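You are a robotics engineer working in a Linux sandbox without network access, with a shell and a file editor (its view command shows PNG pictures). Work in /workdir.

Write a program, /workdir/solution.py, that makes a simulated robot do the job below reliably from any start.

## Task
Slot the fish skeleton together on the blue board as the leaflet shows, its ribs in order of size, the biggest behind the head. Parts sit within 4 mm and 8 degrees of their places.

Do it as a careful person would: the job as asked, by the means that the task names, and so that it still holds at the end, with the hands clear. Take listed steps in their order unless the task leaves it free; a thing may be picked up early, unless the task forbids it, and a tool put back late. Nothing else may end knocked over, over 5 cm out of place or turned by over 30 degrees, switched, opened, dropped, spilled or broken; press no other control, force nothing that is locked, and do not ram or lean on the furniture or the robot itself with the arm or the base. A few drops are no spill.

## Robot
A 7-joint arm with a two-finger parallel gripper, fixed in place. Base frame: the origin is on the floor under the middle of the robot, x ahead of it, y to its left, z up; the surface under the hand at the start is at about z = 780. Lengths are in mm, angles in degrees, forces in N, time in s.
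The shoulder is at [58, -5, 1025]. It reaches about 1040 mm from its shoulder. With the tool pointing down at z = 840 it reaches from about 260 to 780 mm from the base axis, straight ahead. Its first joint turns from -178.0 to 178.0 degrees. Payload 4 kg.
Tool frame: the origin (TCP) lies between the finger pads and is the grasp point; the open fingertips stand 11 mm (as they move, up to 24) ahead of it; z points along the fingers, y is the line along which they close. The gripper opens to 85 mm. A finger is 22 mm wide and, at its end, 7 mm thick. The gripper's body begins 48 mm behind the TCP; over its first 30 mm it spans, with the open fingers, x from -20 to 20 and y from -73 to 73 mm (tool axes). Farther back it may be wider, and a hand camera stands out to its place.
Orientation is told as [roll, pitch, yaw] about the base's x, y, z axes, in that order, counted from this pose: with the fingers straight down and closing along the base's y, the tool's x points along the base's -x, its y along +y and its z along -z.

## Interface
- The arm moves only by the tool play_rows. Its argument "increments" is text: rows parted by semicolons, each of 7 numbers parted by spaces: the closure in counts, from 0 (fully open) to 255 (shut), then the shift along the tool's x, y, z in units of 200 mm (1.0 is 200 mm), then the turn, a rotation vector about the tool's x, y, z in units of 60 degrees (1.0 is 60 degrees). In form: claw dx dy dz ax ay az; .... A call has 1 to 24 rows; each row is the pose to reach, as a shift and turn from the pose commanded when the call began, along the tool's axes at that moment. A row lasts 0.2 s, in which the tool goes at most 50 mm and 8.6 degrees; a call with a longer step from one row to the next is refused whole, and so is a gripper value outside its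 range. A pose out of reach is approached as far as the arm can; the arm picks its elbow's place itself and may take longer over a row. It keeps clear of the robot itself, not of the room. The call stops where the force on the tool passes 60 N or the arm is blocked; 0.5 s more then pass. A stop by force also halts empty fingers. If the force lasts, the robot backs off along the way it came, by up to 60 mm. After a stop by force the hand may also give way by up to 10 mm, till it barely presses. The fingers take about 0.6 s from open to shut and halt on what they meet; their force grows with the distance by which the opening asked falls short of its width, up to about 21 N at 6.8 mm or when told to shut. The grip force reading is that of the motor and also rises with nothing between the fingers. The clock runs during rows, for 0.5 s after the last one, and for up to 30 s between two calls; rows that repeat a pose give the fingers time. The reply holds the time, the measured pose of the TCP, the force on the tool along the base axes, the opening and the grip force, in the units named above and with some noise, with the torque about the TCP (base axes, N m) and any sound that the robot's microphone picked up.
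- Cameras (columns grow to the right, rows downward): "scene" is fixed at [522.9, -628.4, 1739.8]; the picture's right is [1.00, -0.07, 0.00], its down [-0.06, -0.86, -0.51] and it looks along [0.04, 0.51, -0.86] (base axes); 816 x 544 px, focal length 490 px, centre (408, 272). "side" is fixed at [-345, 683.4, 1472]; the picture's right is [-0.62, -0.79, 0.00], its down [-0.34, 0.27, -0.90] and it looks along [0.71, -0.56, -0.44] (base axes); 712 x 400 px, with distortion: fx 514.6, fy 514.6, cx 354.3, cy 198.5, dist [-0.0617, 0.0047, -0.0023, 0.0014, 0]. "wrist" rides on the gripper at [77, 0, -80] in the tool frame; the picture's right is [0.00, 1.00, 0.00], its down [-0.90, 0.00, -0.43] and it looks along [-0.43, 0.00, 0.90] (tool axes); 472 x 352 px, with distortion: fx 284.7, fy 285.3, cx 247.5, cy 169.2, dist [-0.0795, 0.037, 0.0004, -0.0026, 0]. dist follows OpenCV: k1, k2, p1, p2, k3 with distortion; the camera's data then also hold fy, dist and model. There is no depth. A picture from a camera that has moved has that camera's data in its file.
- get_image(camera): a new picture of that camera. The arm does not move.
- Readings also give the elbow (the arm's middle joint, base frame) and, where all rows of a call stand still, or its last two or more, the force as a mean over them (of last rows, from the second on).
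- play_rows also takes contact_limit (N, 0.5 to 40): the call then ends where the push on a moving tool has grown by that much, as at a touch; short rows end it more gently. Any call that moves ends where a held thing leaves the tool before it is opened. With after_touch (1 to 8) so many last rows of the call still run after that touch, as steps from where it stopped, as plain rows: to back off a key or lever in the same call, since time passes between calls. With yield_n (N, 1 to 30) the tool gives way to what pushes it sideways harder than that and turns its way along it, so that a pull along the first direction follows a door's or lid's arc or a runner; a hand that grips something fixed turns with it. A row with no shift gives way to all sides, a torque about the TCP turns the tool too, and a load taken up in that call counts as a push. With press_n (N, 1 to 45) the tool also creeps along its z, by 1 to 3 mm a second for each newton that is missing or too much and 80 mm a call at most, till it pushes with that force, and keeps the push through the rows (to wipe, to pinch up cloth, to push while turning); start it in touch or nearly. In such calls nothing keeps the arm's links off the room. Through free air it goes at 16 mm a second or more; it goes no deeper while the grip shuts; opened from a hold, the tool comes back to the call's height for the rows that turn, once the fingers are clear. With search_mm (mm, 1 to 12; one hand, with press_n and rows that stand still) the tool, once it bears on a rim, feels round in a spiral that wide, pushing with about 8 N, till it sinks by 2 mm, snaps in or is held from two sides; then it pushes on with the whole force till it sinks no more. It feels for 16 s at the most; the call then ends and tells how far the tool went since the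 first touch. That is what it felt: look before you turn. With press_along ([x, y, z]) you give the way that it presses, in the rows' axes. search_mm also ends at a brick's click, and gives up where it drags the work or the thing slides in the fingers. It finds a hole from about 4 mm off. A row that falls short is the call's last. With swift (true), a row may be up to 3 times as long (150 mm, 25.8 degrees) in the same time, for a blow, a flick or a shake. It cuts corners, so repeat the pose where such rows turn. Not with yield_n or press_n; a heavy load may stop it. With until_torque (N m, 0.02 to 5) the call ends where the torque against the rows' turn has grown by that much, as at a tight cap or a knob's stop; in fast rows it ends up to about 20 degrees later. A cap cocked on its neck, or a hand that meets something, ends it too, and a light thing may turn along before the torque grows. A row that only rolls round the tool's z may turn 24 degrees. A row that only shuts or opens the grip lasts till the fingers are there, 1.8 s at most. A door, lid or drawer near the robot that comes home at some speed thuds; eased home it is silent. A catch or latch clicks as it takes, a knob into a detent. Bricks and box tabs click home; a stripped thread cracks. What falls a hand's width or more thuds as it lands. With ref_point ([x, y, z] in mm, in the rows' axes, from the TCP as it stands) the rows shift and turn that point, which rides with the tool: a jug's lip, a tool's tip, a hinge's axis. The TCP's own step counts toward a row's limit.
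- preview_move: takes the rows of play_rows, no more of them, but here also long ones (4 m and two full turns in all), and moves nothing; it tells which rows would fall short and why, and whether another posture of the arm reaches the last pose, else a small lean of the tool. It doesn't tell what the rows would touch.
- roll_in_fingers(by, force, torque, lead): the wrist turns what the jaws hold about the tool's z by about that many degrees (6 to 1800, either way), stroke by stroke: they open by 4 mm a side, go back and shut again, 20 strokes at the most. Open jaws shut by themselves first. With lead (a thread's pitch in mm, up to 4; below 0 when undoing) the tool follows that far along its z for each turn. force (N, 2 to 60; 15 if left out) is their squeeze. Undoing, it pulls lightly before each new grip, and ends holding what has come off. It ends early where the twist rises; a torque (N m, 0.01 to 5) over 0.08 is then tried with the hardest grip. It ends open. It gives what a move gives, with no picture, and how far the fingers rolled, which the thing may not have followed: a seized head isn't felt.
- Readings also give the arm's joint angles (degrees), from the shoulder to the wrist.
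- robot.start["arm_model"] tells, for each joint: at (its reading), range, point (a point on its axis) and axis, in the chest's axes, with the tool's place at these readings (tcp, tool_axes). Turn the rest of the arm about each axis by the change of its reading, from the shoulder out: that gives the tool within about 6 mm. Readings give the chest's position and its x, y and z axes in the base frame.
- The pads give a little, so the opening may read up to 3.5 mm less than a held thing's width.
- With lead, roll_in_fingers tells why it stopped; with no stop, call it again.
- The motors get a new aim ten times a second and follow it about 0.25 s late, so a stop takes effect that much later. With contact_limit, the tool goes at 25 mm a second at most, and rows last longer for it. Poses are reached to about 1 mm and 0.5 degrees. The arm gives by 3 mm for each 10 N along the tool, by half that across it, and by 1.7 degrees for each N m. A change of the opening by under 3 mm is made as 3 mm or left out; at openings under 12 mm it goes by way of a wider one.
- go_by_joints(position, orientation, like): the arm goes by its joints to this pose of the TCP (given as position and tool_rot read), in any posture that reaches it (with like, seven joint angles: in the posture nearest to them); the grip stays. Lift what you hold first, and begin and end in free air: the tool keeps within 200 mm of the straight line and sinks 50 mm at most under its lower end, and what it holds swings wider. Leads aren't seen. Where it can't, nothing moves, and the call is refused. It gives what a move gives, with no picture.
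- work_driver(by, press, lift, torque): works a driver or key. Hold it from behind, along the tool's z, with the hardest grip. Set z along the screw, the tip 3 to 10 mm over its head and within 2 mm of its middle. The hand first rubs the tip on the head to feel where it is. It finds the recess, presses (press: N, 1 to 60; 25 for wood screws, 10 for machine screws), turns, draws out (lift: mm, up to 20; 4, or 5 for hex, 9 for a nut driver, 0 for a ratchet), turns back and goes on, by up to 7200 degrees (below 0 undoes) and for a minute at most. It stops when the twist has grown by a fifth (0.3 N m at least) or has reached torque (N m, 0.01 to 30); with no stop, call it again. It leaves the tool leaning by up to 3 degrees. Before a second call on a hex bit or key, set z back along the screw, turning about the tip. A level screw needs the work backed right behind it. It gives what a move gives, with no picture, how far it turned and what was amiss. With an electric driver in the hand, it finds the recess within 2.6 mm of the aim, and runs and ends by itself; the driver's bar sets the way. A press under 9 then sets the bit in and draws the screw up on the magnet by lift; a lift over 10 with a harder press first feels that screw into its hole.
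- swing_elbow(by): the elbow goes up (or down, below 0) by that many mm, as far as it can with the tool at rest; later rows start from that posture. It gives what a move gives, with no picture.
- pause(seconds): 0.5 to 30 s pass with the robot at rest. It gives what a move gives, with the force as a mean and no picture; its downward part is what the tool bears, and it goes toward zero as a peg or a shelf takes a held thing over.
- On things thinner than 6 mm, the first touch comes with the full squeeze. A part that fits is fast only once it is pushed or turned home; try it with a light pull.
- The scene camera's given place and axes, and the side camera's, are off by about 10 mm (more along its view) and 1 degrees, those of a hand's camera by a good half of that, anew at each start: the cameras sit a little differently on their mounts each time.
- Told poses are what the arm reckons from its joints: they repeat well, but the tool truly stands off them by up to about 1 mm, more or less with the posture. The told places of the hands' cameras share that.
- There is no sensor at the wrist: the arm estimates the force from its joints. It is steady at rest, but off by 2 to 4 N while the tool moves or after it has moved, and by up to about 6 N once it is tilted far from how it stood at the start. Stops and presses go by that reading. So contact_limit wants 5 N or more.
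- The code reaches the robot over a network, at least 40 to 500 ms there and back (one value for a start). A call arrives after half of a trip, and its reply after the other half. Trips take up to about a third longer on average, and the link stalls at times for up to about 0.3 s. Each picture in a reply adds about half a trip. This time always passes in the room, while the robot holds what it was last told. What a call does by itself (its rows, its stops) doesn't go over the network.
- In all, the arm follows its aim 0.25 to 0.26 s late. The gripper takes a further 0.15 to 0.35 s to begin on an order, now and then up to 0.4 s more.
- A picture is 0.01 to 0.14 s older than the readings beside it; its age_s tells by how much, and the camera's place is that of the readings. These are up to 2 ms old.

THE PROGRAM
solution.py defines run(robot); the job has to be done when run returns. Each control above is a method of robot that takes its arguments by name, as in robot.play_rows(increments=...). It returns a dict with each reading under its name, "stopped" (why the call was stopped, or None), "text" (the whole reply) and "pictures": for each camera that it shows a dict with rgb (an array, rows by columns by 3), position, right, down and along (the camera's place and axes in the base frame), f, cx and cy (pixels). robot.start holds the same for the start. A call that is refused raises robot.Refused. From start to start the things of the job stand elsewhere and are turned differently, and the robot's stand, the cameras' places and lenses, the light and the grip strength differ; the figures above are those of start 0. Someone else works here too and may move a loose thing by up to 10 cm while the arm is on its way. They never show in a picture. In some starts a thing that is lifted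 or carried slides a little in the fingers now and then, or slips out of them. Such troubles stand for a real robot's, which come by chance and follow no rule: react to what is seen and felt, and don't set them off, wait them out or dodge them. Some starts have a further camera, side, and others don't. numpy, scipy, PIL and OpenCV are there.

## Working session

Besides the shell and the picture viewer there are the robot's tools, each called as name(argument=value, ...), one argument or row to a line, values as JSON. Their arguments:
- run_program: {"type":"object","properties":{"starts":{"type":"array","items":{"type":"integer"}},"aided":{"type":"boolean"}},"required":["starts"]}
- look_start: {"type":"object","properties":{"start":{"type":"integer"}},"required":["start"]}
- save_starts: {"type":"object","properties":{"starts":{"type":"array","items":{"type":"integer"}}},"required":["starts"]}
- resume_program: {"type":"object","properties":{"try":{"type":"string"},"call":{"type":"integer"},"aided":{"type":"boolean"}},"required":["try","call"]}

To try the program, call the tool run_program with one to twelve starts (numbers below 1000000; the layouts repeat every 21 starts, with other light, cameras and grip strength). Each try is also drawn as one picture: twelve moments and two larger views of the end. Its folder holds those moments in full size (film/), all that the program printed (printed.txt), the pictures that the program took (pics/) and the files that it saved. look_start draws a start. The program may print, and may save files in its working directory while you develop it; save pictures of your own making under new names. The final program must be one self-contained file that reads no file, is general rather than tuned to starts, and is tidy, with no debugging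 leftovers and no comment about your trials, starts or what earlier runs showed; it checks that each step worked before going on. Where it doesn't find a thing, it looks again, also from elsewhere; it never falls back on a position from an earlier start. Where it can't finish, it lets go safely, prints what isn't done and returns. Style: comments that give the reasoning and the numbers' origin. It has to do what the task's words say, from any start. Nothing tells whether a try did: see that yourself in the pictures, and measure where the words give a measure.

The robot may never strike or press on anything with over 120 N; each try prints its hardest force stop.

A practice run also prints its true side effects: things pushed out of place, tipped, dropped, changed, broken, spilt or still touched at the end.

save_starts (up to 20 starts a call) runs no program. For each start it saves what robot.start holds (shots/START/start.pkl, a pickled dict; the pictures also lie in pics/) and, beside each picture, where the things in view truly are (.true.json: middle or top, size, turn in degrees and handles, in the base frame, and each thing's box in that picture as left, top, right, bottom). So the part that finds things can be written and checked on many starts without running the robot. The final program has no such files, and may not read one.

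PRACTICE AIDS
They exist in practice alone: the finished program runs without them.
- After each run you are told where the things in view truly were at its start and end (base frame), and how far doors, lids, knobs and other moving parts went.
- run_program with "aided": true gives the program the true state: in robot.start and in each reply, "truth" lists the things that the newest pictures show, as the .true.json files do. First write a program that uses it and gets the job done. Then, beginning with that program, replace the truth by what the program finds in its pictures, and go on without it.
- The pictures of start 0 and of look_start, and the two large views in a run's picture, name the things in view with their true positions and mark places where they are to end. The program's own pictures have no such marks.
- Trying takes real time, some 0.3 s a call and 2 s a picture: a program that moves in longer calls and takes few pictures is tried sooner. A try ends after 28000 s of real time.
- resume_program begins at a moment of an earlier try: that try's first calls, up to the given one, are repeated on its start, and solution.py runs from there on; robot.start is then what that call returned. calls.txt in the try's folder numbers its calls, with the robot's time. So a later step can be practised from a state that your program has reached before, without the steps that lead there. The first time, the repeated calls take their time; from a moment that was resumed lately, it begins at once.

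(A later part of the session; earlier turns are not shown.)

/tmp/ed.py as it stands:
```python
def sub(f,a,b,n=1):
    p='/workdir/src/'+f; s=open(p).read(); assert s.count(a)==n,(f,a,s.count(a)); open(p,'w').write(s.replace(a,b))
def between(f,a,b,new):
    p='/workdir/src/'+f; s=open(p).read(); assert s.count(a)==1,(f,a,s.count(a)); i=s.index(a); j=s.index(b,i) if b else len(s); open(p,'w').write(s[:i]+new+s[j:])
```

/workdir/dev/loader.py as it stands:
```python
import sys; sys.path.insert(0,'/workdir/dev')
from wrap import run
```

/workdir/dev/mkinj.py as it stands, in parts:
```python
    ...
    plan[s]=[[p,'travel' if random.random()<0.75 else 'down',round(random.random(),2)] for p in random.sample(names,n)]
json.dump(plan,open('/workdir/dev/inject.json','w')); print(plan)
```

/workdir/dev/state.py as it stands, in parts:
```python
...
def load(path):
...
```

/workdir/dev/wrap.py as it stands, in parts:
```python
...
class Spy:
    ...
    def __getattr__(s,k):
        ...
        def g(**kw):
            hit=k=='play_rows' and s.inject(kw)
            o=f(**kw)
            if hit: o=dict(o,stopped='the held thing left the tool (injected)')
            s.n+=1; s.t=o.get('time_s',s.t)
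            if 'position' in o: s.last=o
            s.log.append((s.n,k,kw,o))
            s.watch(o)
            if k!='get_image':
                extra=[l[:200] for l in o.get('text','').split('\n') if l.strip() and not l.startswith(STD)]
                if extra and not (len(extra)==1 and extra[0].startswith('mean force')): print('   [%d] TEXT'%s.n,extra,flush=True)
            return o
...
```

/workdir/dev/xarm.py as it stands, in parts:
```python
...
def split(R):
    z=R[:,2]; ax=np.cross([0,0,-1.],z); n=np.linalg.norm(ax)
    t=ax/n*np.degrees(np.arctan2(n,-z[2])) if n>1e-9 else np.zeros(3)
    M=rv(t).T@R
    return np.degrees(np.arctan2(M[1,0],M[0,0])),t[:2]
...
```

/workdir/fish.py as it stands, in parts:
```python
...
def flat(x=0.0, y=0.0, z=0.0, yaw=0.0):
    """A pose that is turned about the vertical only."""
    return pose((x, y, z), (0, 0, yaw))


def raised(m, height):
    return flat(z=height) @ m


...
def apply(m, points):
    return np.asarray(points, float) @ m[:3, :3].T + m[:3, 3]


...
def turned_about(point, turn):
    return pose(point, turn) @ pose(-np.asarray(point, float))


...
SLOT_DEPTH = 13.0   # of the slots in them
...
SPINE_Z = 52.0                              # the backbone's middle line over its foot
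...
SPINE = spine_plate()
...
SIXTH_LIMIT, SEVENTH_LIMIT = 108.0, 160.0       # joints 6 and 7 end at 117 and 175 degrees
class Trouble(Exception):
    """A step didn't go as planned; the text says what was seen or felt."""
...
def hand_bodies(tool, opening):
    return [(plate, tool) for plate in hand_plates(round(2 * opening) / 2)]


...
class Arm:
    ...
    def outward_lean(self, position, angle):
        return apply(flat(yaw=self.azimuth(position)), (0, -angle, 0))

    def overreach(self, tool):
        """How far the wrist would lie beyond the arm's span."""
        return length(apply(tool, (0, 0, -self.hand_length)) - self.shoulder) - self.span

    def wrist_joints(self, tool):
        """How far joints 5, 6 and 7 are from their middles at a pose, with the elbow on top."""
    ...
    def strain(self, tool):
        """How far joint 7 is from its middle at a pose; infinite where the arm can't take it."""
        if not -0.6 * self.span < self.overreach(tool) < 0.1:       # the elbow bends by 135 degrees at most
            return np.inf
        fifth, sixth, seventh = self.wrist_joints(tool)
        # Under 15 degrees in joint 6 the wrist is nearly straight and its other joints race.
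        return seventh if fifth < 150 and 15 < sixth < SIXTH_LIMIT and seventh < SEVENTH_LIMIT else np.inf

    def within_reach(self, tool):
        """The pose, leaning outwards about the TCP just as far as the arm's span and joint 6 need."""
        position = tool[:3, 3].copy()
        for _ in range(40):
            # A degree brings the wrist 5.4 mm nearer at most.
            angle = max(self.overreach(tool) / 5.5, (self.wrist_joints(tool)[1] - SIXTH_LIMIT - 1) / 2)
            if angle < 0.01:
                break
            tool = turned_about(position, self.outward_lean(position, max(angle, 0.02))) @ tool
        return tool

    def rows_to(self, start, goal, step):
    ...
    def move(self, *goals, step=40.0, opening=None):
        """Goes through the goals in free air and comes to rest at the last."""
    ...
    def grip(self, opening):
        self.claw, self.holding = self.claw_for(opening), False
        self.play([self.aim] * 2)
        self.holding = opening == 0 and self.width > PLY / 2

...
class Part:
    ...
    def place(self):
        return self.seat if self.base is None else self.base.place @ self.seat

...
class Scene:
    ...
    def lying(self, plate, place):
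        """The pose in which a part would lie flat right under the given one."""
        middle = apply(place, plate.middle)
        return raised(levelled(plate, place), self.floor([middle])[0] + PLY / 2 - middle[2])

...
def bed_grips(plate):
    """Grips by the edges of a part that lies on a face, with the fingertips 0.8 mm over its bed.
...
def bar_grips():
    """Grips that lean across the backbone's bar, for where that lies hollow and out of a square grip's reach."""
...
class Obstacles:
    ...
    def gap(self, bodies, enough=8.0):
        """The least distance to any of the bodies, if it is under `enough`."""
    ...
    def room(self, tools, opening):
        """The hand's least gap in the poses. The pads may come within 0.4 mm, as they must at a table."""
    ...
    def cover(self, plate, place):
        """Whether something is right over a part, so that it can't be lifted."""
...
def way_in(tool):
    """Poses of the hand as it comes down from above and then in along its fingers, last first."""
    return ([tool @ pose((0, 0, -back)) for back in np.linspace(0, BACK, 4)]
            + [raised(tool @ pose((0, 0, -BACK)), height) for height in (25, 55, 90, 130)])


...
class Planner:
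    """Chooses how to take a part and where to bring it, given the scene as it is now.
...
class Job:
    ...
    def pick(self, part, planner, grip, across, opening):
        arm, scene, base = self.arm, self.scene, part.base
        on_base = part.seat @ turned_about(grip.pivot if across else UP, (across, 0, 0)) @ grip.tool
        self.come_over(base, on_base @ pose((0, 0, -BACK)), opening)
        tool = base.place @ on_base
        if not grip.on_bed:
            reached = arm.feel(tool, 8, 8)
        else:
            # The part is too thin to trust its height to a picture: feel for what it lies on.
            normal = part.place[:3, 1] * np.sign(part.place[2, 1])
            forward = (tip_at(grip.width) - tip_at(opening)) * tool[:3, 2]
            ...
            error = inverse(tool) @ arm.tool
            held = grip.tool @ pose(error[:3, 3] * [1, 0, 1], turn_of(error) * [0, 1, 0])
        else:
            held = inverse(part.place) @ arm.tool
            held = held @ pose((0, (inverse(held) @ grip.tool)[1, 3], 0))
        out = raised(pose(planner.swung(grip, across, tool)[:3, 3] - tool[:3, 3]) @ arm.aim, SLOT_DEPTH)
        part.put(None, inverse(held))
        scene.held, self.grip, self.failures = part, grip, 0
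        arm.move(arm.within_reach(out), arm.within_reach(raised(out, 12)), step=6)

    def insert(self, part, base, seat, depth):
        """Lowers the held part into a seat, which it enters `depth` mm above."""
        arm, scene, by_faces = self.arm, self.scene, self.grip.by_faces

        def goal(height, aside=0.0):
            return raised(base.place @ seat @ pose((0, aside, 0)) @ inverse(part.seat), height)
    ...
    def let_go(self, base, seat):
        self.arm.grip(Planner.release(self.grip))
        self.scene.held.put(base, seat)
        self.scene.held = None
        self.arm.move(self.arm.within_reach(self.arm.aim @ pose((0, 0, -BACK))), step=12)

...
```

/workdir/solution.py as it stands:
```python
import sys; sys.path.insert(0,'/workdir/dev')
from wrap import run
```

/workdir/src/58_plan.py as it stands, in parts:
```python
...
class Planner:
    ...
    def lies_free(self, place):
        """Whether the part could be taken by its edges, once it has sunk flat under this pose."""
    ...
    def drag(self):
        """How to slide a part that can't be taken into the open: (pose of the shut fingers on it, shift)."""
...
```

```bash
cd /workdir && du -sh runs; ls runs/*/log.pkl | wc -l; cat > dev/slack.py <<'E'
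import pickle,sys,glob,os
for f in sorted(glob.glob('/workdir/runs/0[12]*/log.pkl')+glob.glob('/workdir/runs/03*/log.pkl')):
    if os.path.getsize(f)>600e6: continue
    try: log=pickle.load(open(f,'rb'))
    except Exception as e: print(f,e); continue
    for i,(n,k,kw,o) in enumerate(log):
        if k=='play_rows' and kw['increments'].split('; ')[-1].startswith('255') and o['width']>3 and o['gripper_force']<15:
            nxt=[(m,round(p['width'],1),round(p['gripper_force'],1),(p['stopped'] or '')[:45]) for m,kk,_,p in log[i+1:i+5] if kk=='play_rows']
            print(f.split('/')[-2],n,o['position'],o['width'],o['gripper_force'],(o['stopped'] or '')[:50],nxt,flush=True)
    del log
E
timeout 500 python3 dev/slack.py | cut -c1-260
```

```text
6.6G	runs
66
020_start43 1561 [460.4, -260.8, 870.4] 36.5 0.0 stopped in row 16: the held thing left the tool; t [(1562, 0.0, 27.8, ''), (1563, 0.0, 27.3, ''), (1564, 83.2, 0.2, ''), (1565, 83.2, 0.0, '')]
020_start43 1704 [435.5, -223.5, 857.4] 35.9 2.1 stopped in row 23: the held thing left the tool; t [(1705, 0.0, 28.1, ''), (1706, 0.0, 28.0, ''), (1707, 83.6, 0.1, ''), (1708, 83.6, 0.1, '')]
020_start43 2131 [560.2, 293.0, 1037.9] 4.4 0.0 stopped in row 5: the held thing left the tool; th [(2132, 0.0, 28.5, ''), (2133, 0.0, 28.8, ''), (2134, 82.8, 0.0, ''), (2135, 82.8, 0.0, '')]
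021_start43 227 [699.8, 160.9, 869.6] 36.5 0.1 stopped in row 13: the held thing left the tool; t [(228, 0.0, 29.2, ''), (229, 0.0, 28.8, ''), (230, 83.6, 0.0, ''), (231, 83.6, 0.0, '')]
021_start43 255 [699.4, 145.1, 826.6] 30.0 2.5 stopped in row 6: the held thing left the tool; th [(256, 0.0, 28.3, ''), (257, 0.0, 28.7, ''), (258, 83.6, 0.1, ''), (259, 83.6, 0.0, '')]
030_start241 215 [80.8, -741.9, 876.0] 6.1 0.1  [(216, 0.0, 34.7, 'stopped in row 5: the held thing left the too'), (217, 0.0, 34.5, ''), (218, 0.0, 34.5, ''), (219, 83.0, 0.1, '')]
```

```bash
cd /workdir && ls runs/030_start238/*.pkl; cat dev/t3.py; cat dev/state.py; ls states
```

```text
runs/030_start238/log.pkl
runs/030_start238/state_115.pkl
runs/030_start238/state_142.pkl
runs/030_start238/state_162.pkl
runs/030_start238/state_165.pkl
runs/030_start238/state_167.pkl
runs/030_start238/state_169.pkl
runs/030_start238/state_44.pkl
runs/030_start238/state_65.pkl
runs/030_start238/state_89.pkl
import sys; sys.path.insert(0,'/workdir')
import fish,state,time
from fish import *
np.set_printoptions(precision=2,suppress=True,linewidth=200)
fish.note=lambda *a: print('  ',*[np.round(x,2) if isinstance(x,(float,np.ndarray)) else x for x in a])
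for f in sys.argv[1:]:
    sc,k=state.load('/workdir/states/%s.pkl'%f); part=sc.parts[k]; pl=Planner(sc,part,True)
    print(f,part.name,part.middle,part.place[:3,2],part.place[:3,1])
    for step in range(3):
        t=time.time(); p=pl.pick()
        if p is None: print('   drag',pl.drag() is not None,'%.1fs'%(time.time()-t)); break
        g=p[0]; part.put(None,inverse(g.tool)); sc.held=part; tg=pl.target(g,g.tool)
        if tg: print('   ->',tg[1].name,'%.1fs'%(time.time()-t)); break
        tool=pl.free_spot(g,g.tool); sc.held=None; part.put(sc.table,sc.lying(part.plate,tool@part.seat)); print('   laid',part.middle,part.place[:3,2],'%.1fs'%(time.time()-t)); pl=Planner(sc,part,True)
    if part.plate is SPINE: t=time.time(); print(pl.free_spot(g,g.tool)[:3,3],time.time()-t)
"""Saving and restoring what the Scene believes."""
import pickle,sys
import numpy as np
def dump(scene,path,extra=None):
    B=scene.bases+[scene.table]
    import fish
    plates=[fish.PROP,fish.WEED,fish.SPINE,*fish.RIBS]
    pickle.dump(dict(bases=[b.place for b in scene.bases],table=scene.table.plate.outline,mount=scene.mount,start={k:v for k,v in scene.robot.start.items() if k!='pictures'},reply={k:v for k,v in scene.arm.reply.items() if k!='pictures'},
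        parts=[(p.name,plates.index(p.plate),None if p.base is None else B.index(p.base),p.seat) for p in scene.parts],held=scene.parts.index(scene.held) if scene.held else None,extra=extra),open(path,'wb'))
def load(path):
    import fish
    d=pickle.load(open(path,'rb'))
    class R: start=dict(d['start'],pictures={'wrist':{'rgb':np.full((8,8,3),120,np.uint8)}})
    arm=fish.Arm(R); arm._read(d['reply'],False); sc=fish.Scene(R,arm); B=sc.bases+[sc.table]
    plates=[fish.PROP,fish.WEED,fish.SPINE,*fish.RIBS]
    for b,m in zip(sc.bases,d['bases']): b.place=m; b.parts=[]
    sc.table.plate=fish.Plate([d['table']],2,fish.TABLE,fish.TABLE,fish.flat(z=779)); sc.mount=d['mount']
    sc.parts=[fish.Part(n,plates[k],None if b is None else B[b],seat) for n,k,b,seat in d['parts']]
    sc.held=None if d['held'] is None else sc.parts[d['held']]
    return sc,d['extra']
017_start12_325.pkl
017_start19_314.pkl
017_start19_338.pkl
017_start19_364.pkl
017_start19_67.pkl
017_start19_93.pkl
b145.pkl
b176.pkl
b253.pkl
drag1201.pkl
edge4.pkl
edge4b.pkl
lean2146.pkl
nodrag292.pkl
over177.pkl
spine238.pkl
w100.pkl
w125.pkl
w279.pkl
w633.pkl
w665.pkl
```

View /workdir/runs/030_start238/film.png

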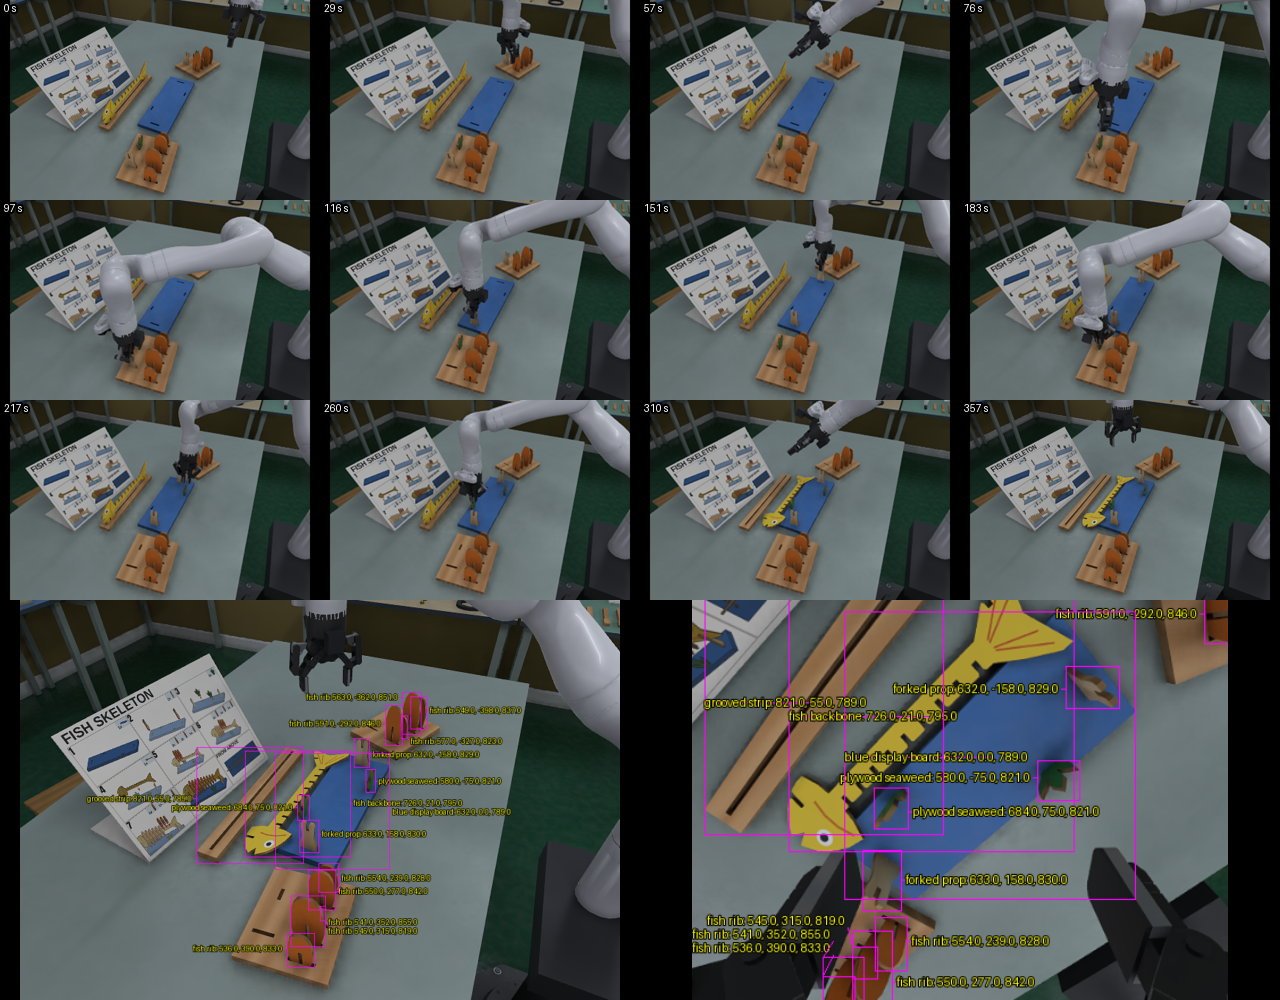

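```bash
cd /workdir && cp -r src src_v3b && cp runs/030_start238/state_162.pkl states/spine238b.pkl && cat > /tmp/e.py <<'E'
import sys; sys.path.insert(0,'/workdir/dev')
from ed import *
sub('40_arm.py','''        """The pose, leaning outwards about the TCP just as far as the arm's span and joint 6 need."""
        position = tool[:3, 3].copy()
        for _ in range(40):
            # A degree brings the wrist 5.4 mm nearer at most.
            angle = max(self.overreach(tool) / 5.5, (self.wrist_joints(tool)[1] - SIXTH_LIMIT - 1) / 2)
            if angle < 0.01:
                break
            tool = turned_about(position, self.outward_lean(position, max(angle, 0.02))) @ tool
        return tool
''','''        """The pose, leaning about the TCP just as far as the arm's span and joint 6 need."""
        position = tool[:3, 3].copy()
        for _ in range(40):
            fifth, sixth, _ = self.wrist_joints(tool)
            # A degree outwards brings the wrist 5.4 mm nearer at most.
            far, bent = self.overreach(tool) / 5.5, (sixth - SIXTH_LIMIT - 1) / 2
            if max(far, bent) < 0.01:
                break
            # With joint 5 turned over, joint 6 bends upwards and is eased by leaning inwards.
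            way = -1 if bent > far and fifth > 90 else 1
            tool = turned_about(position, self.outward_lean(position, way * max(far, bent, 0.02))) @ tool
        return tool
''')
sub('60_job.py','''        arm, scene, base = self.arm, self.scene, part.base
        on_base = part.seat @''','''        arm, scene, base, seat = self.arm, self.scene, part.base, part.seat
        on_base = seat @''')
sub('60_job.py','''        arm.move(arm.within_reach(out), arm.within_reach(raised(out, 12)), step=6)
''','''        arm.move(arm.within_reach(out), arm.within_reach(raised(out, 12)), step=6)
        # A hold reads over 20 N. With a slack grip the part has stayed behind, and fingers that
        # shut on just its tip would flick it away.
        if arm.reply["gripper_force"] < 5:
            self.let_go(base, seat)
            raise Trouble("the %s didn't come up with the hand" % part.name)
''')
E
python3 /tmp/e.py && ./build.sh && cat > /tmp/t.py <<'E'
import sys; sys.path.insert(0,'/workdir'); sys.path.insert(0,'/workdir/dev')
import fish,state,pickle
from fish import *
np.set_printoptions(precision=2,suppress=True,linewidth=200)
for f in ('spine238','spine238b'):
    sc,k=state.load('/workdir/states/%s.pkl'%f); part=sc.parts[k]; pl=Planner(sc,part,True)
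    print(f,part.place[:3,3],part.place[:3,2],part.place[:3,1],'bar',apply(part.place,(0,0,SPINE_Z)),'cover',pl.obstacles.cover(part.plate,part.place))
    out=[]
    for g in bed_grips(SPINE)+bar_grips():
        tool=part.place@g.tool
        if tool[2,2]>-0.5: continue
        st=max(sc.arm.strain(tool),sc.arm.strain(raised(tool,SLOT_DEPTH)))
        if st==np.inf: continue
        hand=hand_bodies(tool,g.opening+3)
        out.append((pl.obstacles.room(way_in(tool),g.opening+3),pl.obstacles.gap(hand[:2]),pl.obstacles.gap(hand[2:]),g.tries,g.cost,*tool[:3,2],*tool[:3,3]))
    for o in sorted(out,reverse=True)[:8]: print(np.array(o))
    print(len(out))
E
python3 /tmp/t.py; grep -n "BAR\b.*=\|SPINE_Z.*=\|^BOARD\|^STRIP" src/20_kit.py
```

```text
spine238 [787.39  16.21 783.04] [-0.98 -0.    0.19] [ 0.19 -0.    0.98] bar [736.37  16.19 793.04] cover False
[  8.     6.13   8.     0.    12.88  -0.09   0.    -1.   738.25   0.68 814.16]
[  8.     6.13   8.     0.    12.88  -0.09   0.    -1.   738.25   0.68 814.16]
[  7.59   4.99   8.     0.    10.38  -0.09   0.    -1.   738.03   0.69 811.67]
[  7.59   4.99   8.     0.    10.38  -0.09   0.    -1.   738.03   0.69 811.67]
[  7.49   5.96   7.49   0.    11.53  -0.09   0.    -1.   738.25  27.68 814.18]
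[  7.49   5.96   7.49   0.    11.53  -0.09   0.    -1.   738.25  27.68 814.18]
[  7.06   4.46   8.     0.    15.88   0.02   0.    -1.   736.06   0.68 812.75]
[  7.06   4.46   8.     0.    13.38   0.02   0.    -1.   736.1    0.69 810.25]
60
spine238b [777.35  16.95 783.85] [-0.98  0.03  0.21] [0.21 0.   0.98] bar [726.49  18.44 794.56] cover False
[  2.6    0.     8.     0.    21.88   0.21  -0.01  -0.98 722.55   3.16 811.02]
[  2.6    0.     8.     0.    21.88   0.21  -0.01  -0.98 722.55   3.16 811.02]
[  2.6    0.     8.     0.    19.38   0.21  -0.01  -0.98 723.07   3.13 808.58]
[  2.6    0.     8.     0.    19.38   0.21  -0.01  -0.98 723.07   3.13 808.58]
[  2.6    0.     8.     0.    18.88   0.11  -0.01  -0.99 724.12   3.12 812.77]
[  2.6    0.     8.     0.    18.88   0.11  -0.01  -0.99 724.12   3.12 812.77]
[  2.6    0.     8.     0.    16.38   0.11  -0.01  -0.99 724.38   3.1  810.29]
[  2.6    0.     8.     0.    16.38   0.11  -0.01  -0.99 724.38   3.1  810.29]
60
36:BOARD_SLOTS = np.array([(-158, 0, 0), (158, 0, 0), (-75, 52, 0), (75, -52, 0)], float)
37:BOARD = base_plate((370, 136), [box(x, y, SLOT, 41) for x, y, _ in BOARD_SLOTS[:2]]
43:SPINE_Z = 52.0                              # the backbone's middle line over its foot
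44:BAR = 14.0                                  # half the height of its bar
63:STRIP = base_plate((410, 50), [box(0, 0, 390, SLOT)], WOOD)
```

```bash
cd /workdir && cat > /tmp/e.py <<'E'
import sys; sys.path.insert(0,'/workdir/dev')
from ed import *
between('58_plan.py','    def lies_free(self, place):','    def drag(self):','''    def lies_free(self, place):
        """Whether the part could be taken by its edges at this pose, once it has sunk flat if it can."""
        plate = self.part.plate
        level = self.scene.lying(plate, place)
        if self.obstacles.cover(plate, level):
            return False
        if self.obstacles.gap([(plate, raised(level, 6))], 6) >= 5.5:
            tools = [(raised(level @ grip.tool, 4), grip.opening + 14) for grip in bed_grips(plate) if grip.cost < 0.1]
        else:
            # Between the bases the backbone has no room to lie flat, but its bar then lies hollow.
            tools = [(place @ grip.tool, grip.opening + 6) for grip in bar_grips() if plate is SPINE and grip.cost < 14]
        return any(tool[2, 2] < -0.9 and self.arm.strain(raised(tool, SLOT_DEPTH)) < np.inf
                   and self.obstacles.room(way_in(tool), opening) > 6 for tool, opening in tools)

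''')
E
cat dev/ed.py; python3 /tmp/e.py && grep -n "def drag" -B3 -A2 src/58_plan.py && ./build.sh && cd dev && python3 t3.py spine238b spine238 nodrag292 drag1201 2>&1 | cut -c1-200; sed -i 's/^            s.n+=1; s.t=o.get/            if s.n>1250: raise SystemExit\n            s.n+=1; s.t=o.get/' wrap.py; grep -n SystemExit wrap.py
```

```text
def sub(f,a,b,n=1):
    p='/workdir/src/'+f; s=open(p).read(); assert s.count(a)==n,(f,a,s.count(a)); open(p,'w').write(s.replace(a,b))
def between(f,a,b,new):
    p='/workdir/src/'+f; s=open(p).read(); assert s.count(a)==1,(f,a,s.count(a)); i=s.index(a); j=s.index(b,i) if b else len(s); open(p,'w').write(s[:i]+new+s[j:])
343-        return any(tool[2, 2] < -0.9 and self.arm.strain(raised(tool, SLOT_DEPTH)) < np.inf
344-                   and self.obstacles.room(way_in(tool), opening) > 6 for tool, opening in tools)
345-
346:    def drag(self):
347-        """How to slide a part that can't be taken into the open: (pose of the shut fingers on it, shift)."""
348-        plate, place = self.part.plate, self.part.place
spine238b backbone [725.62  22.42 794.74] [-0.98  0.03  0.21] [0.21 0.   0.98]
   no drag 0
   drag False 1.2s
Traceback (most recent call last):
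  File "/workdir/dev/t3.py", line 15, in <module>
    if part.plate is SPINE: t=time.time(); print(pl.free_spot(g,g.tool)[:3,3],time.time()-t)
                                                              ^
NameError: name 'g' is not defined
69:            if s.n>1250: raise SystemExit
92:    except SystemExit: pass
```

```bash
cd /workdir && cat > /tmp/t.py <<'E'
import sys; sys.path.insert(0,'/workdir'); sys.path.insert(0,'/workdir/dev')
import fish,state,pickle
from fish import *
np.set_printoptions(precision=2,suppress=True,linewidth=200)
sc,k=state.load('/workdir/states/spine238b.pkl'); part=sc.parts[k]; pl=Planner(sc,part,True)
plate,place=part.plate,part.place
print('start',pl.obstacles.gap([(plate, raised(place, 4))], 2), sc.strip.place[:3,3])
for yaw in range(0,360,20):
    for d in (8,15,30):
        sh=flat(*apply(flat(yaw=yaw),(d,0,0))); p=sh@place
        level=sc.lying(plate,p)
        rooms=[pl.obstacles.room(way_in(p@g.tool),g.opening+6) for g in bar_grips() if g.cost<14 and (p@g.tool)[2,2]<-0.9 and sc.arm.strain(raised(p@g.tool,SLOT_DEPTH))<np.inf]
        print(yaw,d,'gap %.1f'%pl.obstacles.gap([(plate, raised(p, 4))], 2),'cover',pl.obstacles.cover(plate,level),'flat %.1f'%pl.obstacles.gap([(plate, raised(level, 6))], 6),len(rooms),'%.1f'%max(rooms,default=-1),level[:3,3])
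    if yaw==60: pass
E
python3 /tmp/t.py | head -24; grep -n "def lying" -A14 src/55_scene.py
```

```text
start 2 [819.65  56.11 798.  ]
0 8 gap 2.0 cover True flat 0.0 18 6.1 [786.49  16.95 783.  ]
0 15 gap 0.0 cover True flat 0.0 18 8.0 [793.49  16.95 783.  ]
0 30 gap 0.0 cover True flat 0.0 6 6.7 [808.49  16.95 783.  ]
20 8 gap 2.0 cover True flat 0.0 18 5.7 [786.01  19.69 783.  ]
20 15 gap 0.0 cover True flat 0.0 18 8.0 [792.58  22.08 783.  ]
20 30 gap 0.0 cover True flat 0.0 6 8.0 [806.68  27.21 783.  ]
40 8 gap 2.0 cover True flat 0.0 18 4.6 [784.62  22.1  783.  ]
40 15 gap 0.4 cover True flat 0.0 18 8.0 [789.98  26.6  783.  ]
40 30 gap 0.0 cover True flat 0.0 6 8.0 [801.47  36.24 783.  ]
60 8 gap 2.0 cover True flat 0.0 18 2.9 [782.49  23.88 783.  ]
60 15 gap 2.0 cover True flat 0.0 18 5.7 [785.99  29.94 783.  ]
60 30 gap 0.0 cover True flat 0.0 18 8.0 [793.49  42.93 783.  ]
80 8 gap 2.0 cover True flat 0.0 18 2.6 [779.88  24.83 783.  ]
80 15 gap 2.0 cover True flat 0.0 18 2.6 [781.09  31.73 783.  ]
80 30 gap 2.0 cover True flat 0.0 18 1.9 [783.7  46.5 783. ]
100 8 gap 2.0 cover True flat 0.0 18 2.6 [777.1   24.83 783.  ]
100 15 gap 2.0 cover True flat 0.0 18 2.6 [775.88  31.73 783.  ]
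100 30 gap 1.9 cover True flat 0.0 18 0.1 [773.28  46.5  783.  ]
120 8 gap 2.0 cover True flat 0.0 18 2.6 [774.49  23.88 783.  ]
120 15 gap 1.4 cover True flat 0.0 18 2.6 [770.99  29.94 783.  ]
120 30 gap 0.0 cover True flat 0.0 18 2.6 [763.49  42.93 783.  ]
140 8 gap 1.7 cover True flat 0.0 18 2.6 [772.36  22.1  783.  ]
140 15 gap 0.6 cover True flat 0.0 18 2.6 [767.   26.6 783. ]
298:    def lying(self, plate, place):
299-        """The pose in which a part would lie flat right under the given one."""
300-        middle = apply(place, plate.middle)
301-        return raised(levelled(plate, place), self.floor([middle])[0] + PLY / 2 - middle[2])
302-
303-    def at_rest(self, part, place, quality):
304-        """A pose from pictures, made to lie on what is under it; None if nothing bears it.
305-
306-        Pictures give heights to about 1.5 mm.
307-        """
308-        lying, border = self.lying(part.plate, place), apply(place, part.plate.border)
309-        if offset(part.plate, place, lying)[0] < 2.5 and np.ptp(border[:, 2]) < PLY + 4:
310-            return lying
311-        # The leaflet stands 740 mm from the shoulder or more, and its pictures fit with up to 0.7.
312-        far = length(border[:, :2] - self.arm.shoulder[:2]).max() > 740
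```

```bash
cd /workdir && cat > /tmp/e.py <<'E'
import sys; sys.path.insert(0,'/workdir/dev')
from ed import *
sub('58_plan.py','''        if self.obstacles.cover(plate, level):
            return False
        if self.obstacles.gap([(plate, raised(level, 6))], 6) >= 5.5:
''','''        if not self.obstacles.cover(plate, level) and self.obstacles.gap([(plate, raised(level, 6))], 6) >= 5.5:
''')
sub('58_plan.py','grip.opening + 6) for grip in bar_grips()','grip.opening + 4) for grip in bar_grips()')
E
python3 /tmp/e.py && ./build.sh && sed -i 's/    if part.plate is SPINE: t=/    if part.plate is SPINE and p: t=/' dev/t3.py && cd dev && python3 t3.py spine238b spine238 nodrag292 drag1201 2>&1 | cut -c1-200
```

```text
spine238b backbone [725.62  22.42 794.74] [-0.98  0.03  0.21] [0.21 0.   0.98]
   drag backbone [725.62  22.42 821.8 ] [ 0. -0. -1.] [12.5  21.65  0.  ] 3
   drag True 1.8s
spine238 backbone [735.38  20.14 793.24] [-0.98 -0.    0.19] [ 0.19 -0.    0.98]
   grip backbone edges [ 0.   -0.99 -0.1 ] [-1. -0.  0.] 0 (np.float64(79.91876885240475), np.float64(6.889543012111886), None)
   laid [450. 100. 783.] [0.97 0.26 0.  ] 2.8s
   grip backbone edges [-0.42 -0.91  0.  ] [ 0.91 -0.42 -0.  ] 0 (np.float64(54.335166360403264), np.float64(3.3999999999999546), 'board')
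   -> board 1.3s
[450.16  95.53 806.47] 2.213139057159424
nodrag292 rib 2 [ 739.87 -260.51  794.58] [-0.67  0.74  0.02] [-0.31 -0.3   0.9 ]
   no drag 0
   drag False 2.3s
drag1201 rib 2 [ 739.87 -260.51  794.58] [-0.67  0.74  0.02] [-0.31 -0.3   0.9 ]
   drag rib 2 [ 739.98 -244.42  827.29] [-0. -0. -1.] [ 9.55 54.16  0.  ] 4
   drag True 3.0s
```

```bash
cd /workdir && rm -f runs/030_start262/log.pkl runs/02[0-3]_*/log.pkl; df -h /workdir | tail -1; cat > dev/inject.json <<'E'
{"241": [["prop", "travel", 0.6]], "238": [["backbone", "travel", 0.4]], "262": [["backbone","travel",0.3]], "214": [["backbone","travel",0.5]], "226": [["backbone","travel",0.35]], "251": [["backbone","travel",0.55]]}
E
cp dev/loader.py solution.py
```

```text
/dev/vda        252G  6.7G   75G   9% /
```

run_program(
  starts=[238,262,241,214,226,251],
  aided=true,
)

```text
start 238: the program ran to its end; ended at 1612 s after 951 calls; force stops 0; side effects: none; picture: runs/031_start238/film.png
truly, at the start (base frame, mm): fish backbone middle [819.0, 59.0, 838.0], turned -90.0 degrees; fish rib middle [536.0, 390.0, 833.0], turned -83.0 degrees; fish rib middle [541.0, 352.0, 855.0], turned -83.0 degrees; fish rib middle [545.0, 315.0, 819.0], turned -83.0 degrees; fish rib middle [550.0, 277.0, 842.0], turned -83.0 degrees; fish rib middle [554.0, 239.0, 828.0], turned -83.0 degrees; forked prop middle [621.0, 369.0, 829.0], turned -83.0 degrees; plywood seaweed middle [631.0, 285.0, 821.0], turned -83.0 degrees; fish rib middle [591.0, -292.0, 846.0], turned -112.0 degrees; fish rib middle [577.0, -327.0, 823.0], turned -112.0 degrees; fish rib middle [563.0, -362.0, 851.0], turned -112.0 degrees; fish rib middle [549.0, -397.0, 837.0], turned -112.0 degrees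; forked prop middle [663.0, -333.0, 829.0], turned -112.0 degrees; plywood seaweed middle [631.0, -412.0, 821.0], turned -112.0 degrees; slotted block middle [599.0, -356.0, 789.0], turned -112.0 degrees; blue display board middle [632.0, 0.0, 789.0], turned -90.0 degrees
truly, at the end (base frame, mm): fish backbone middle [744.0, 24.0, 783.0], turned -89.0 degrees; fish rib middle [536.0, 390.0, 833.0], turned -83.0 degrees; fish rib middle [541.0, 352.0, 855.0], turned -83.0 degrees; fish rib middle [545.0, 315.0, 819.0], turned -83.0 degrees; fish rib middle [550.0, 277.0, 842.0], turned -83.0 degrees; fish rib middle [554.0, 239.0, 828.0], turned -83.0 degrees; forked prop middle [694.0, -272.0, 793.0], turned -112.0 degrees; plywood seaweed middle [581.0, -126.0, 834.0], turned 87.0 degrees; fish rib middle [591.0, -291.0, 846.0], turned -112.0 degrees; fish rib middle [577.0, -327.0, 823.0], turned -112.0 degrees; fish rib middle [563.0, -362.0, 851.0], turned -112.0 degrees; fish rib middle [549.0, -397.0, 837.0], turned -112.0 degrees; forked prop middle [645.0, 103.0, 831.0], turned -93.0 degrees; plywood seaweed middle [693.0, 18.0, 826.0], turned 87.0 degrees; blue display board middle [637.0, -56.0, 798.0], turned -93.0 degrees; grooved strip middle [822.0, 55.0, 789.0], turned -90.0 degrees
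Stopped: the board isn't to be seen.
Not in place: prop, backbone, rib 1, rib 2, rib 3, rib 4, rib 5, rib 6, rib 7, rib 8, rib 9.

start 262: the program ran to its end; ended at 940 s after 418 calls; force stops 0; side effects: none; picture: runs/031_start262/film.png
truly, at the start (base frame, mm): fish backbone middle [554.0, -531.0, 838.0], turned -134.0 degrees; fish rib middle [632.0, -73.0, 833.0], turned -130.0 degrees; fish rib middle [607.0, -102.0, 855.0], turned -130.0 degrees; fish rib middle [583.0, -131.0, 819.0], turned -130.0 degrees; fish rib middle [558.0, -160.0, 842.0], turned -130.0 degrees; fish rib middle [534.0, -189.0, 828.0], turned -130.0 degrees; forked prop middle [674.0, -150.0, 829.0], turned -130.0 degrees; plywood seaweed middle [620.0, -215.0, 821.0], turned -130.0 degrees; fish rib middle [117.0, -622.0, 846.0], turned -147.0 degrees; fish rib middle [85.0, -643.0, 823.0], turned -147.0 degrees; fish rib middle [53.0, -663.0, 851.0], turned -147.0 degrees; fish rib middle [21.0, -684.0, 837.0], turned -147.0 degrees; forked prop middle [151.0, -697.0, 829.0], turned -147.0 degrees; plywood seaweed middle [80.0, -744.0, 821.0], turned -147.0 degrees; blue display board middle [412.0, -482.0, 789.0], turned -135.0 degrees
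truly, at the end (base frame, mm): fish backbone middle [414.0, -480.0, 879.0], turned -135.0 degrees; fish rib middle [391.0, -503.0, 878.0], turned -135.0 degrees; fish rib middle [486.0, -408.0, 878.0], turned -135.0 degrees; fish rib middle [333.0, -561.0, 878.0], turned -135.0 degrees; fish rib middle [429.0, -465.0, 878.0], turned -135.0 degrees; fish rib middle [371.0, -522.0, 878.0], turned -135.0 degrees; forked prop middle [523.0, -371.0, 829.0], turned -135.0 degrees; plywood seaweed middle [321.0, -499.0, 821.0], turned 45.0 degrees; fish rib middle [448.0, -446.0, 878.0], turned -135.0 degrees; fish rib middle [353.0, -542.0, 878.0], turned -135.0 degrees; fish rib middle [467.0, -427.0, 878.0], turned -135.0 degrees; fish rib middle [410.0, -484.0, 878.0], turned -135.0 degrees; forked prop middle [299.0, -595.0, 829.0], turned -135.0 degrees; plywood seaweed middle [500.0, -466.0, 821.0], turned -135.0 degrees; blue display board middle [411.0, -483.0, 789.0], turned -135.0 degrees; grooved strip middle [549.0, -533.0, 789.0], turned -135.0 degrees
The skeleton is complete.

start 241: the program ran to its end; ended at 925 s after 419 calls; force stops 0; side effects: none; picture: runs/031_start241/film.png
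truly, at the start (base frame, mm): fish backbone middle [554.0, -531.0, 838.0], turned -134.0 degrees; fish rib middle [632.0, -73.0, 833.0], turned -130.0 degrees; fish rib middle [607.0, -102.0, 855.0], turned -130.0 degrees; fish rib middle [583.0, -131.0, 819.0], turned -130.0 degrees; fish rib middle [558.0, -160.0, 842.0], turned -130.0 degrees; fish rib middle [534.0, -189.0, 828.0], turned -130.0 degrees; forked prop middle [674.0, -150.0, 829.0], turned -130.0 degrees; plywood seaweed middle [620.0, -215.0, 821.0], turned -130.0 degrees; fish rib middle [117.0, -622.0, 846.0], turned -147.0 degrees; fish rib middle [85.0, -643.0, 823.0], turned -147.0 degrees; fish rib middle [53.0, -663.0, 851.0], turned -147.0 degrees; fish rib middle [21.0, -684.0, 837.0], turned -147.0 degrees; forked prop middle [151.0, -697.0, 829.0], turned -147.0 degrees; plywood seaweed middle [80.0, -744.0, 821.0], turned -147.0 degrees; slotted block middle [86.0, -680.0, 789.0], turned -147.0 degrees; blue display board middle [412.0, -482.0, 789.0], turned -135.0 degrees
truly, at the end (base frame, mm): fish backbone middle [416.0, -476.0, 879.0], turned -135.0 degrees; fish rib middle [392.0, -500.0, 878.0], turned -135.0 degrees; fish rib middle [487.0, -404.0, 878.0], turned -135.0 degrees; fish rib middle [335.0, -556.0, 878.0], turned -135.0 degrees; fish rib middle [430.0, -461.0, 878.0], turned -135.0 degrees; fish rib middle [373.0, -518.0, 878.0], turned -135.0 degrees; forked prop middle [524.0, -367.0, 829.0], turned 45.0 degrees; plywood seaweed middle [322.0, -495.0, 821.0], turned 45.0 degrees; fish rib middle [449.0, -442.0, 878.0], turned -135.0 degrees; fish rib middle [354.0, -538.0, 878.0], turned -135.0 degrees; fish rib middle [468.0, -423.0, 878.0], turned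 -135.0 degrees; fish rib middle [411.0, -481.0, 878.0], turned -135.0 degrees; forked prop middle [301.0, -590.0, 829.0], turned -135.0 degrees; plywood seaweed middle [502.0, -463.0, 821.0], turned -135.0 degrees; blue display board middle [412.0, -479.0, 789.0], turned -135.0 degrees; grooved strip middle [550.0, -534.0, 789.0], turned -134.0 degrees
The skeleton is complete.

start 214: the program ran to its end; ended at 1465 s after 894 calls; force stops 0; side effects: none; picture: runs/031_start214/film.png
truly, at the start (base frame, mm): fish backbone middle [756.0, -36.0, 838.0], turned -86.0 degrees; fish rib middle [584.0, 422.0, 833.0], turned -101.0 degrees; fish rib middle [577.0, 384.0, 855.0], turned -101.0 degrees; fish rib middle [569.0, 347.0, 819.0], turned -101.0 degrees; fish rib middle [562.0, 310.0, 842.0], turned -101.0 degrees; fish rib middle [554.0, 273.0, 828.0], turned -101.0 degrees; forked prop middle [659.0, 375.0, 829.0], turned -101.0 degrees; plywood seaweed middle [642.0, 292.0, 821.0], turned -101.0 degrees; fish rib middle [596.0, -314.0, 846.0], turned -87.0 degrees; fish rib middle [598.0, -352.0, 823.0], turned -87.0 degrees; fish rib middle [600.0, -390.0, 851.0], turned -87.0 degrees; fish rib middle [602.0, -428.0, 837.0], turned -87.0 degrees; forked prop middle [679.0, -322.0, 829.0], turned -87.0 degrees; plywood seaweed middle [683.0, -407.0, 821.0], turned -87.0 degrees; slotted block middle [601.0, 341.0, 789.0], turned -101.0 degrees; blue display board middle [582.0, 0.0, 789.0], turned -90.0 degrees
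truly, at the end (base frame, mm): fish backbone middle [646.0, -10.0, 801.0], turned -95.0 degrees; fish rib middle [585.0, 421.0, 833.0], turned -102.0 degrees; fish rib middle [577.0, 384.0, 855.0], turned -102.0 degrees; fish rib middle [569.0, 347.0, 819.0], turned -102.0 degrees; fish rib middle [562.0, 310.0, 842.0], turned -102.0 degrees; fish rib middle [554.0, 272.0, 828.0], turned -102.0 degrees; forked prop middle [582.0, 157.0, 830.0], turned -90.0 degrees; plywood seaweed middle [530.0, -76.0, 821.0], turned 90.0 degrees; fish rib middle [596.0, -314.0, 846.0], turned -87.0 degrees; fish rib middle [598.0, -352.0, 823.0], turned -87.0 degrees; fish rib middle [600.0, -390.0, 851.0], turned -87.0 degrees; fish rib middle [602.0, -428.0, 837.0], turned -87.0 degrees; forked prop middle [581.0, -158.0, 830.0], turned -90.0 degrees; plywood seaweed middle [634.0, 73.0, 821.0], turned 90.0 degrees; blue display board middle [582.0, -1.0, 789.0], turned -90.0 degrees; grooved strip middle [757.0, -40.0, 789.0], turned -86.0 degrees
Stopped: the board isn't to be seen.
Not in place: backbone, rib 1, rib 2, rib 3, rib 4, rib 5, rib 6, rib 7, rib 8, rib 9.

start 226: the program ran to its end; ended at 1158 s after 489 calls; force stops 0; side effects: none; picture: runs/031_start226/film.png
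truly, at the start (base frame, mm): fish backbone middle [803.0, -141.0, 838.0], turned -105.0 degrees; fish rib middle [617.0, 329.0, 833.0], turned -79.0 degrees; fish rib middle [624.0, 291.0, 855.0], turned -79.0 degrees; fish rib middle [631.0, 254.0, 819.0], turned -79.0 degrees; fish rib middle [638.0, 217.0, 842.0], turned -79.0 degrees; fish rib middle [645.0, 179.0, 828.0], turned -79.0 degrees; forked prop middle [704.0, 313.0, 829.0], turned -79.0 degrees; plywood seaweed middle [719.0, 230.0, 821.0], turned -79.0 degrees; fish rib middle [526.0, -377.0, 846.0], turned -109.0 degrees; fish rib middle [513.0, -413.0, 823.0], turned -109.0 degrees; fish rib middle [501.0, -449.0, 851.0], turned -109.0 degrees; fish rib middle [488.0, -485.0, 837.0], turned -109.0 degrees; forked prop middle [599.0, -415.0, 829.0], turned -109.0 degrees; plywood seaweed middle [571.0, -496.0, 821.0], turned -109.0 degrees; blue display board middle [632.0, -100.0, 789.0], turned -90.0 degrees
truly, at the end (base frame, mm): fish backbone middle [850.0, -155.0, 797.0], turned -98.0 degrees; fish rib middle [617.0, 329.0, 833.0], turned -79.0 degrees; fish rib middle [624.0, 291.0, 855.0], turned -79.0 degrees; fish rib middle [632.0, 254.0, 819.0], turned -79.0 degrees; fish rib middle [639.0, 217.0, 842.0], turned -79.0 degrees; fish rib middle [646.0, 179.0, 828.0], turned -79.0 degrees; forked prop middle [633.0, 57.0, 830.0], turned -90.0 degrees; plywood seaweed middle [580.0, -176.0, 821.0], turned 90.0 degrees; fish rib middle [526.0, -377.0, 846.0], turned -109.0 degrees; fish rib middle [513.0, -413.0, 823.0], turned -109.0 degrees; fish rib middle [501.0, -449.0, 851.0], turned -109.0 degrees; fish rib middle [488.0, -484.0, 837.0], turned -109.0 degrees; forked prop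 middle [632.0, -259.0, 830.0], turned -90.0 degrees; plywood seaweed middle [684.0, -26.0, 821.0], turned 90.0 degrees; blue display board middle [632.0, -101.0, 789.0], turned -90.0 degrees; grooved strip middle [804.0, -147.0, 789.0], turned -105.0 degrees
Not in place: backbone, rib 1, rib 2, rib 3, rib 4, rib 5, rib 6, rib 7, rib 8, rib 9.

start 251: the program ran to its end; ended at 1214 s after 513 calls; force stops 0; side effects: none; picture: runs/031_start251/film.png
truly, at the start (base frame, mm): fish backbone middle [748.0, -191.0, 838.0], turned -94.0 degrees; fish rib middle [490.0, 244.0, 833.0], turned -77.0 degrees; fish rib middle [499.0, 207.0, 855.0], turned -77.0 degrees; fish rib middle [507.0, 170.0, 819.0], turned -77.0 degrees; fish rib middle [516.0, 133.0, 842.0], turned -77.0 degrees; fish rib middle [525.0, 96.0, 828.0], turned -77.0 degrees; forked prop middle [577.0, 233.0, 829.0], turned -77.0 degrees; plywood seaweed middle [596.0, 150.0, 821.0], turned -77.0 degrees; fish rib middle [490.0, -452.0, 846.0], turned -69.0 degrees; fish rib middle [504.0, -487.0, 823.0], turned -69.0 degrees; fish rib middle [518.0, -523.0, 851.0], turned -69.0 degrees; fish rib middle [532.0, -558.0, 837.0], turned -69.0 degrees; forked prop middle [571.0, -433.0, 829.0], turned -69.0 degrees; plywood seaweed middle [602.0, -513.0, 821.0], turned -69.0 degrees; slotted block middle [541.0, -493.0, 789.0], turned -69.0 degrees; blue display board middle [582.0, -150.0, 789.0], turned -90.0 degrees
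truly, at the end (base frame, mm): fish backbone middle [582.0, -144.0, 879.0], turned -90.0 degrees; fish rib middle [582.0, -178.0, 878.0], turned -90.0 degrees; fish rib middle [582.0, -42.0, 878.0], turned -90.0 degrees; fish rib middle [582.0, -258.0, 878.0], turned -90.0 degrees; fish rib middle [582.0, -123.0, 878.0], turned -90.0 degrees; fish rib middle [582.0, -204.0, 878.0], turned -90.0 degrees; forked prop middle [582.0, 10.0, 829.0], turned -90.0 degrees; plywood seaweed middle [529.0, -223.0, 821.0], turned 90.0 degrees; fish rib middle [582.0, -96.0, 878.0], turned -90.0 degrees; fish rib middle [582.0, -231.0, 878.0], turned -90.0 degrees; fish rib middle [582.0, -69.0, 878.0], turned -90.0 degrees; fish rib middle [582.0, -151.0, 878.0], turned -90.0 degrees; forked prop middle [582.0, -306.0, 829.0], turned -90.0 degrees; plywood seaweed middle [634.0, -74.0, 821.0], turned -90.0 degrees; blue display board middle [582.0, -148.0, 789.0], turned -90.0 degrees; grooved strip middle [748.0, -196.0, 789.0], turned -93.0 degrees
The skeleton is complete.
```

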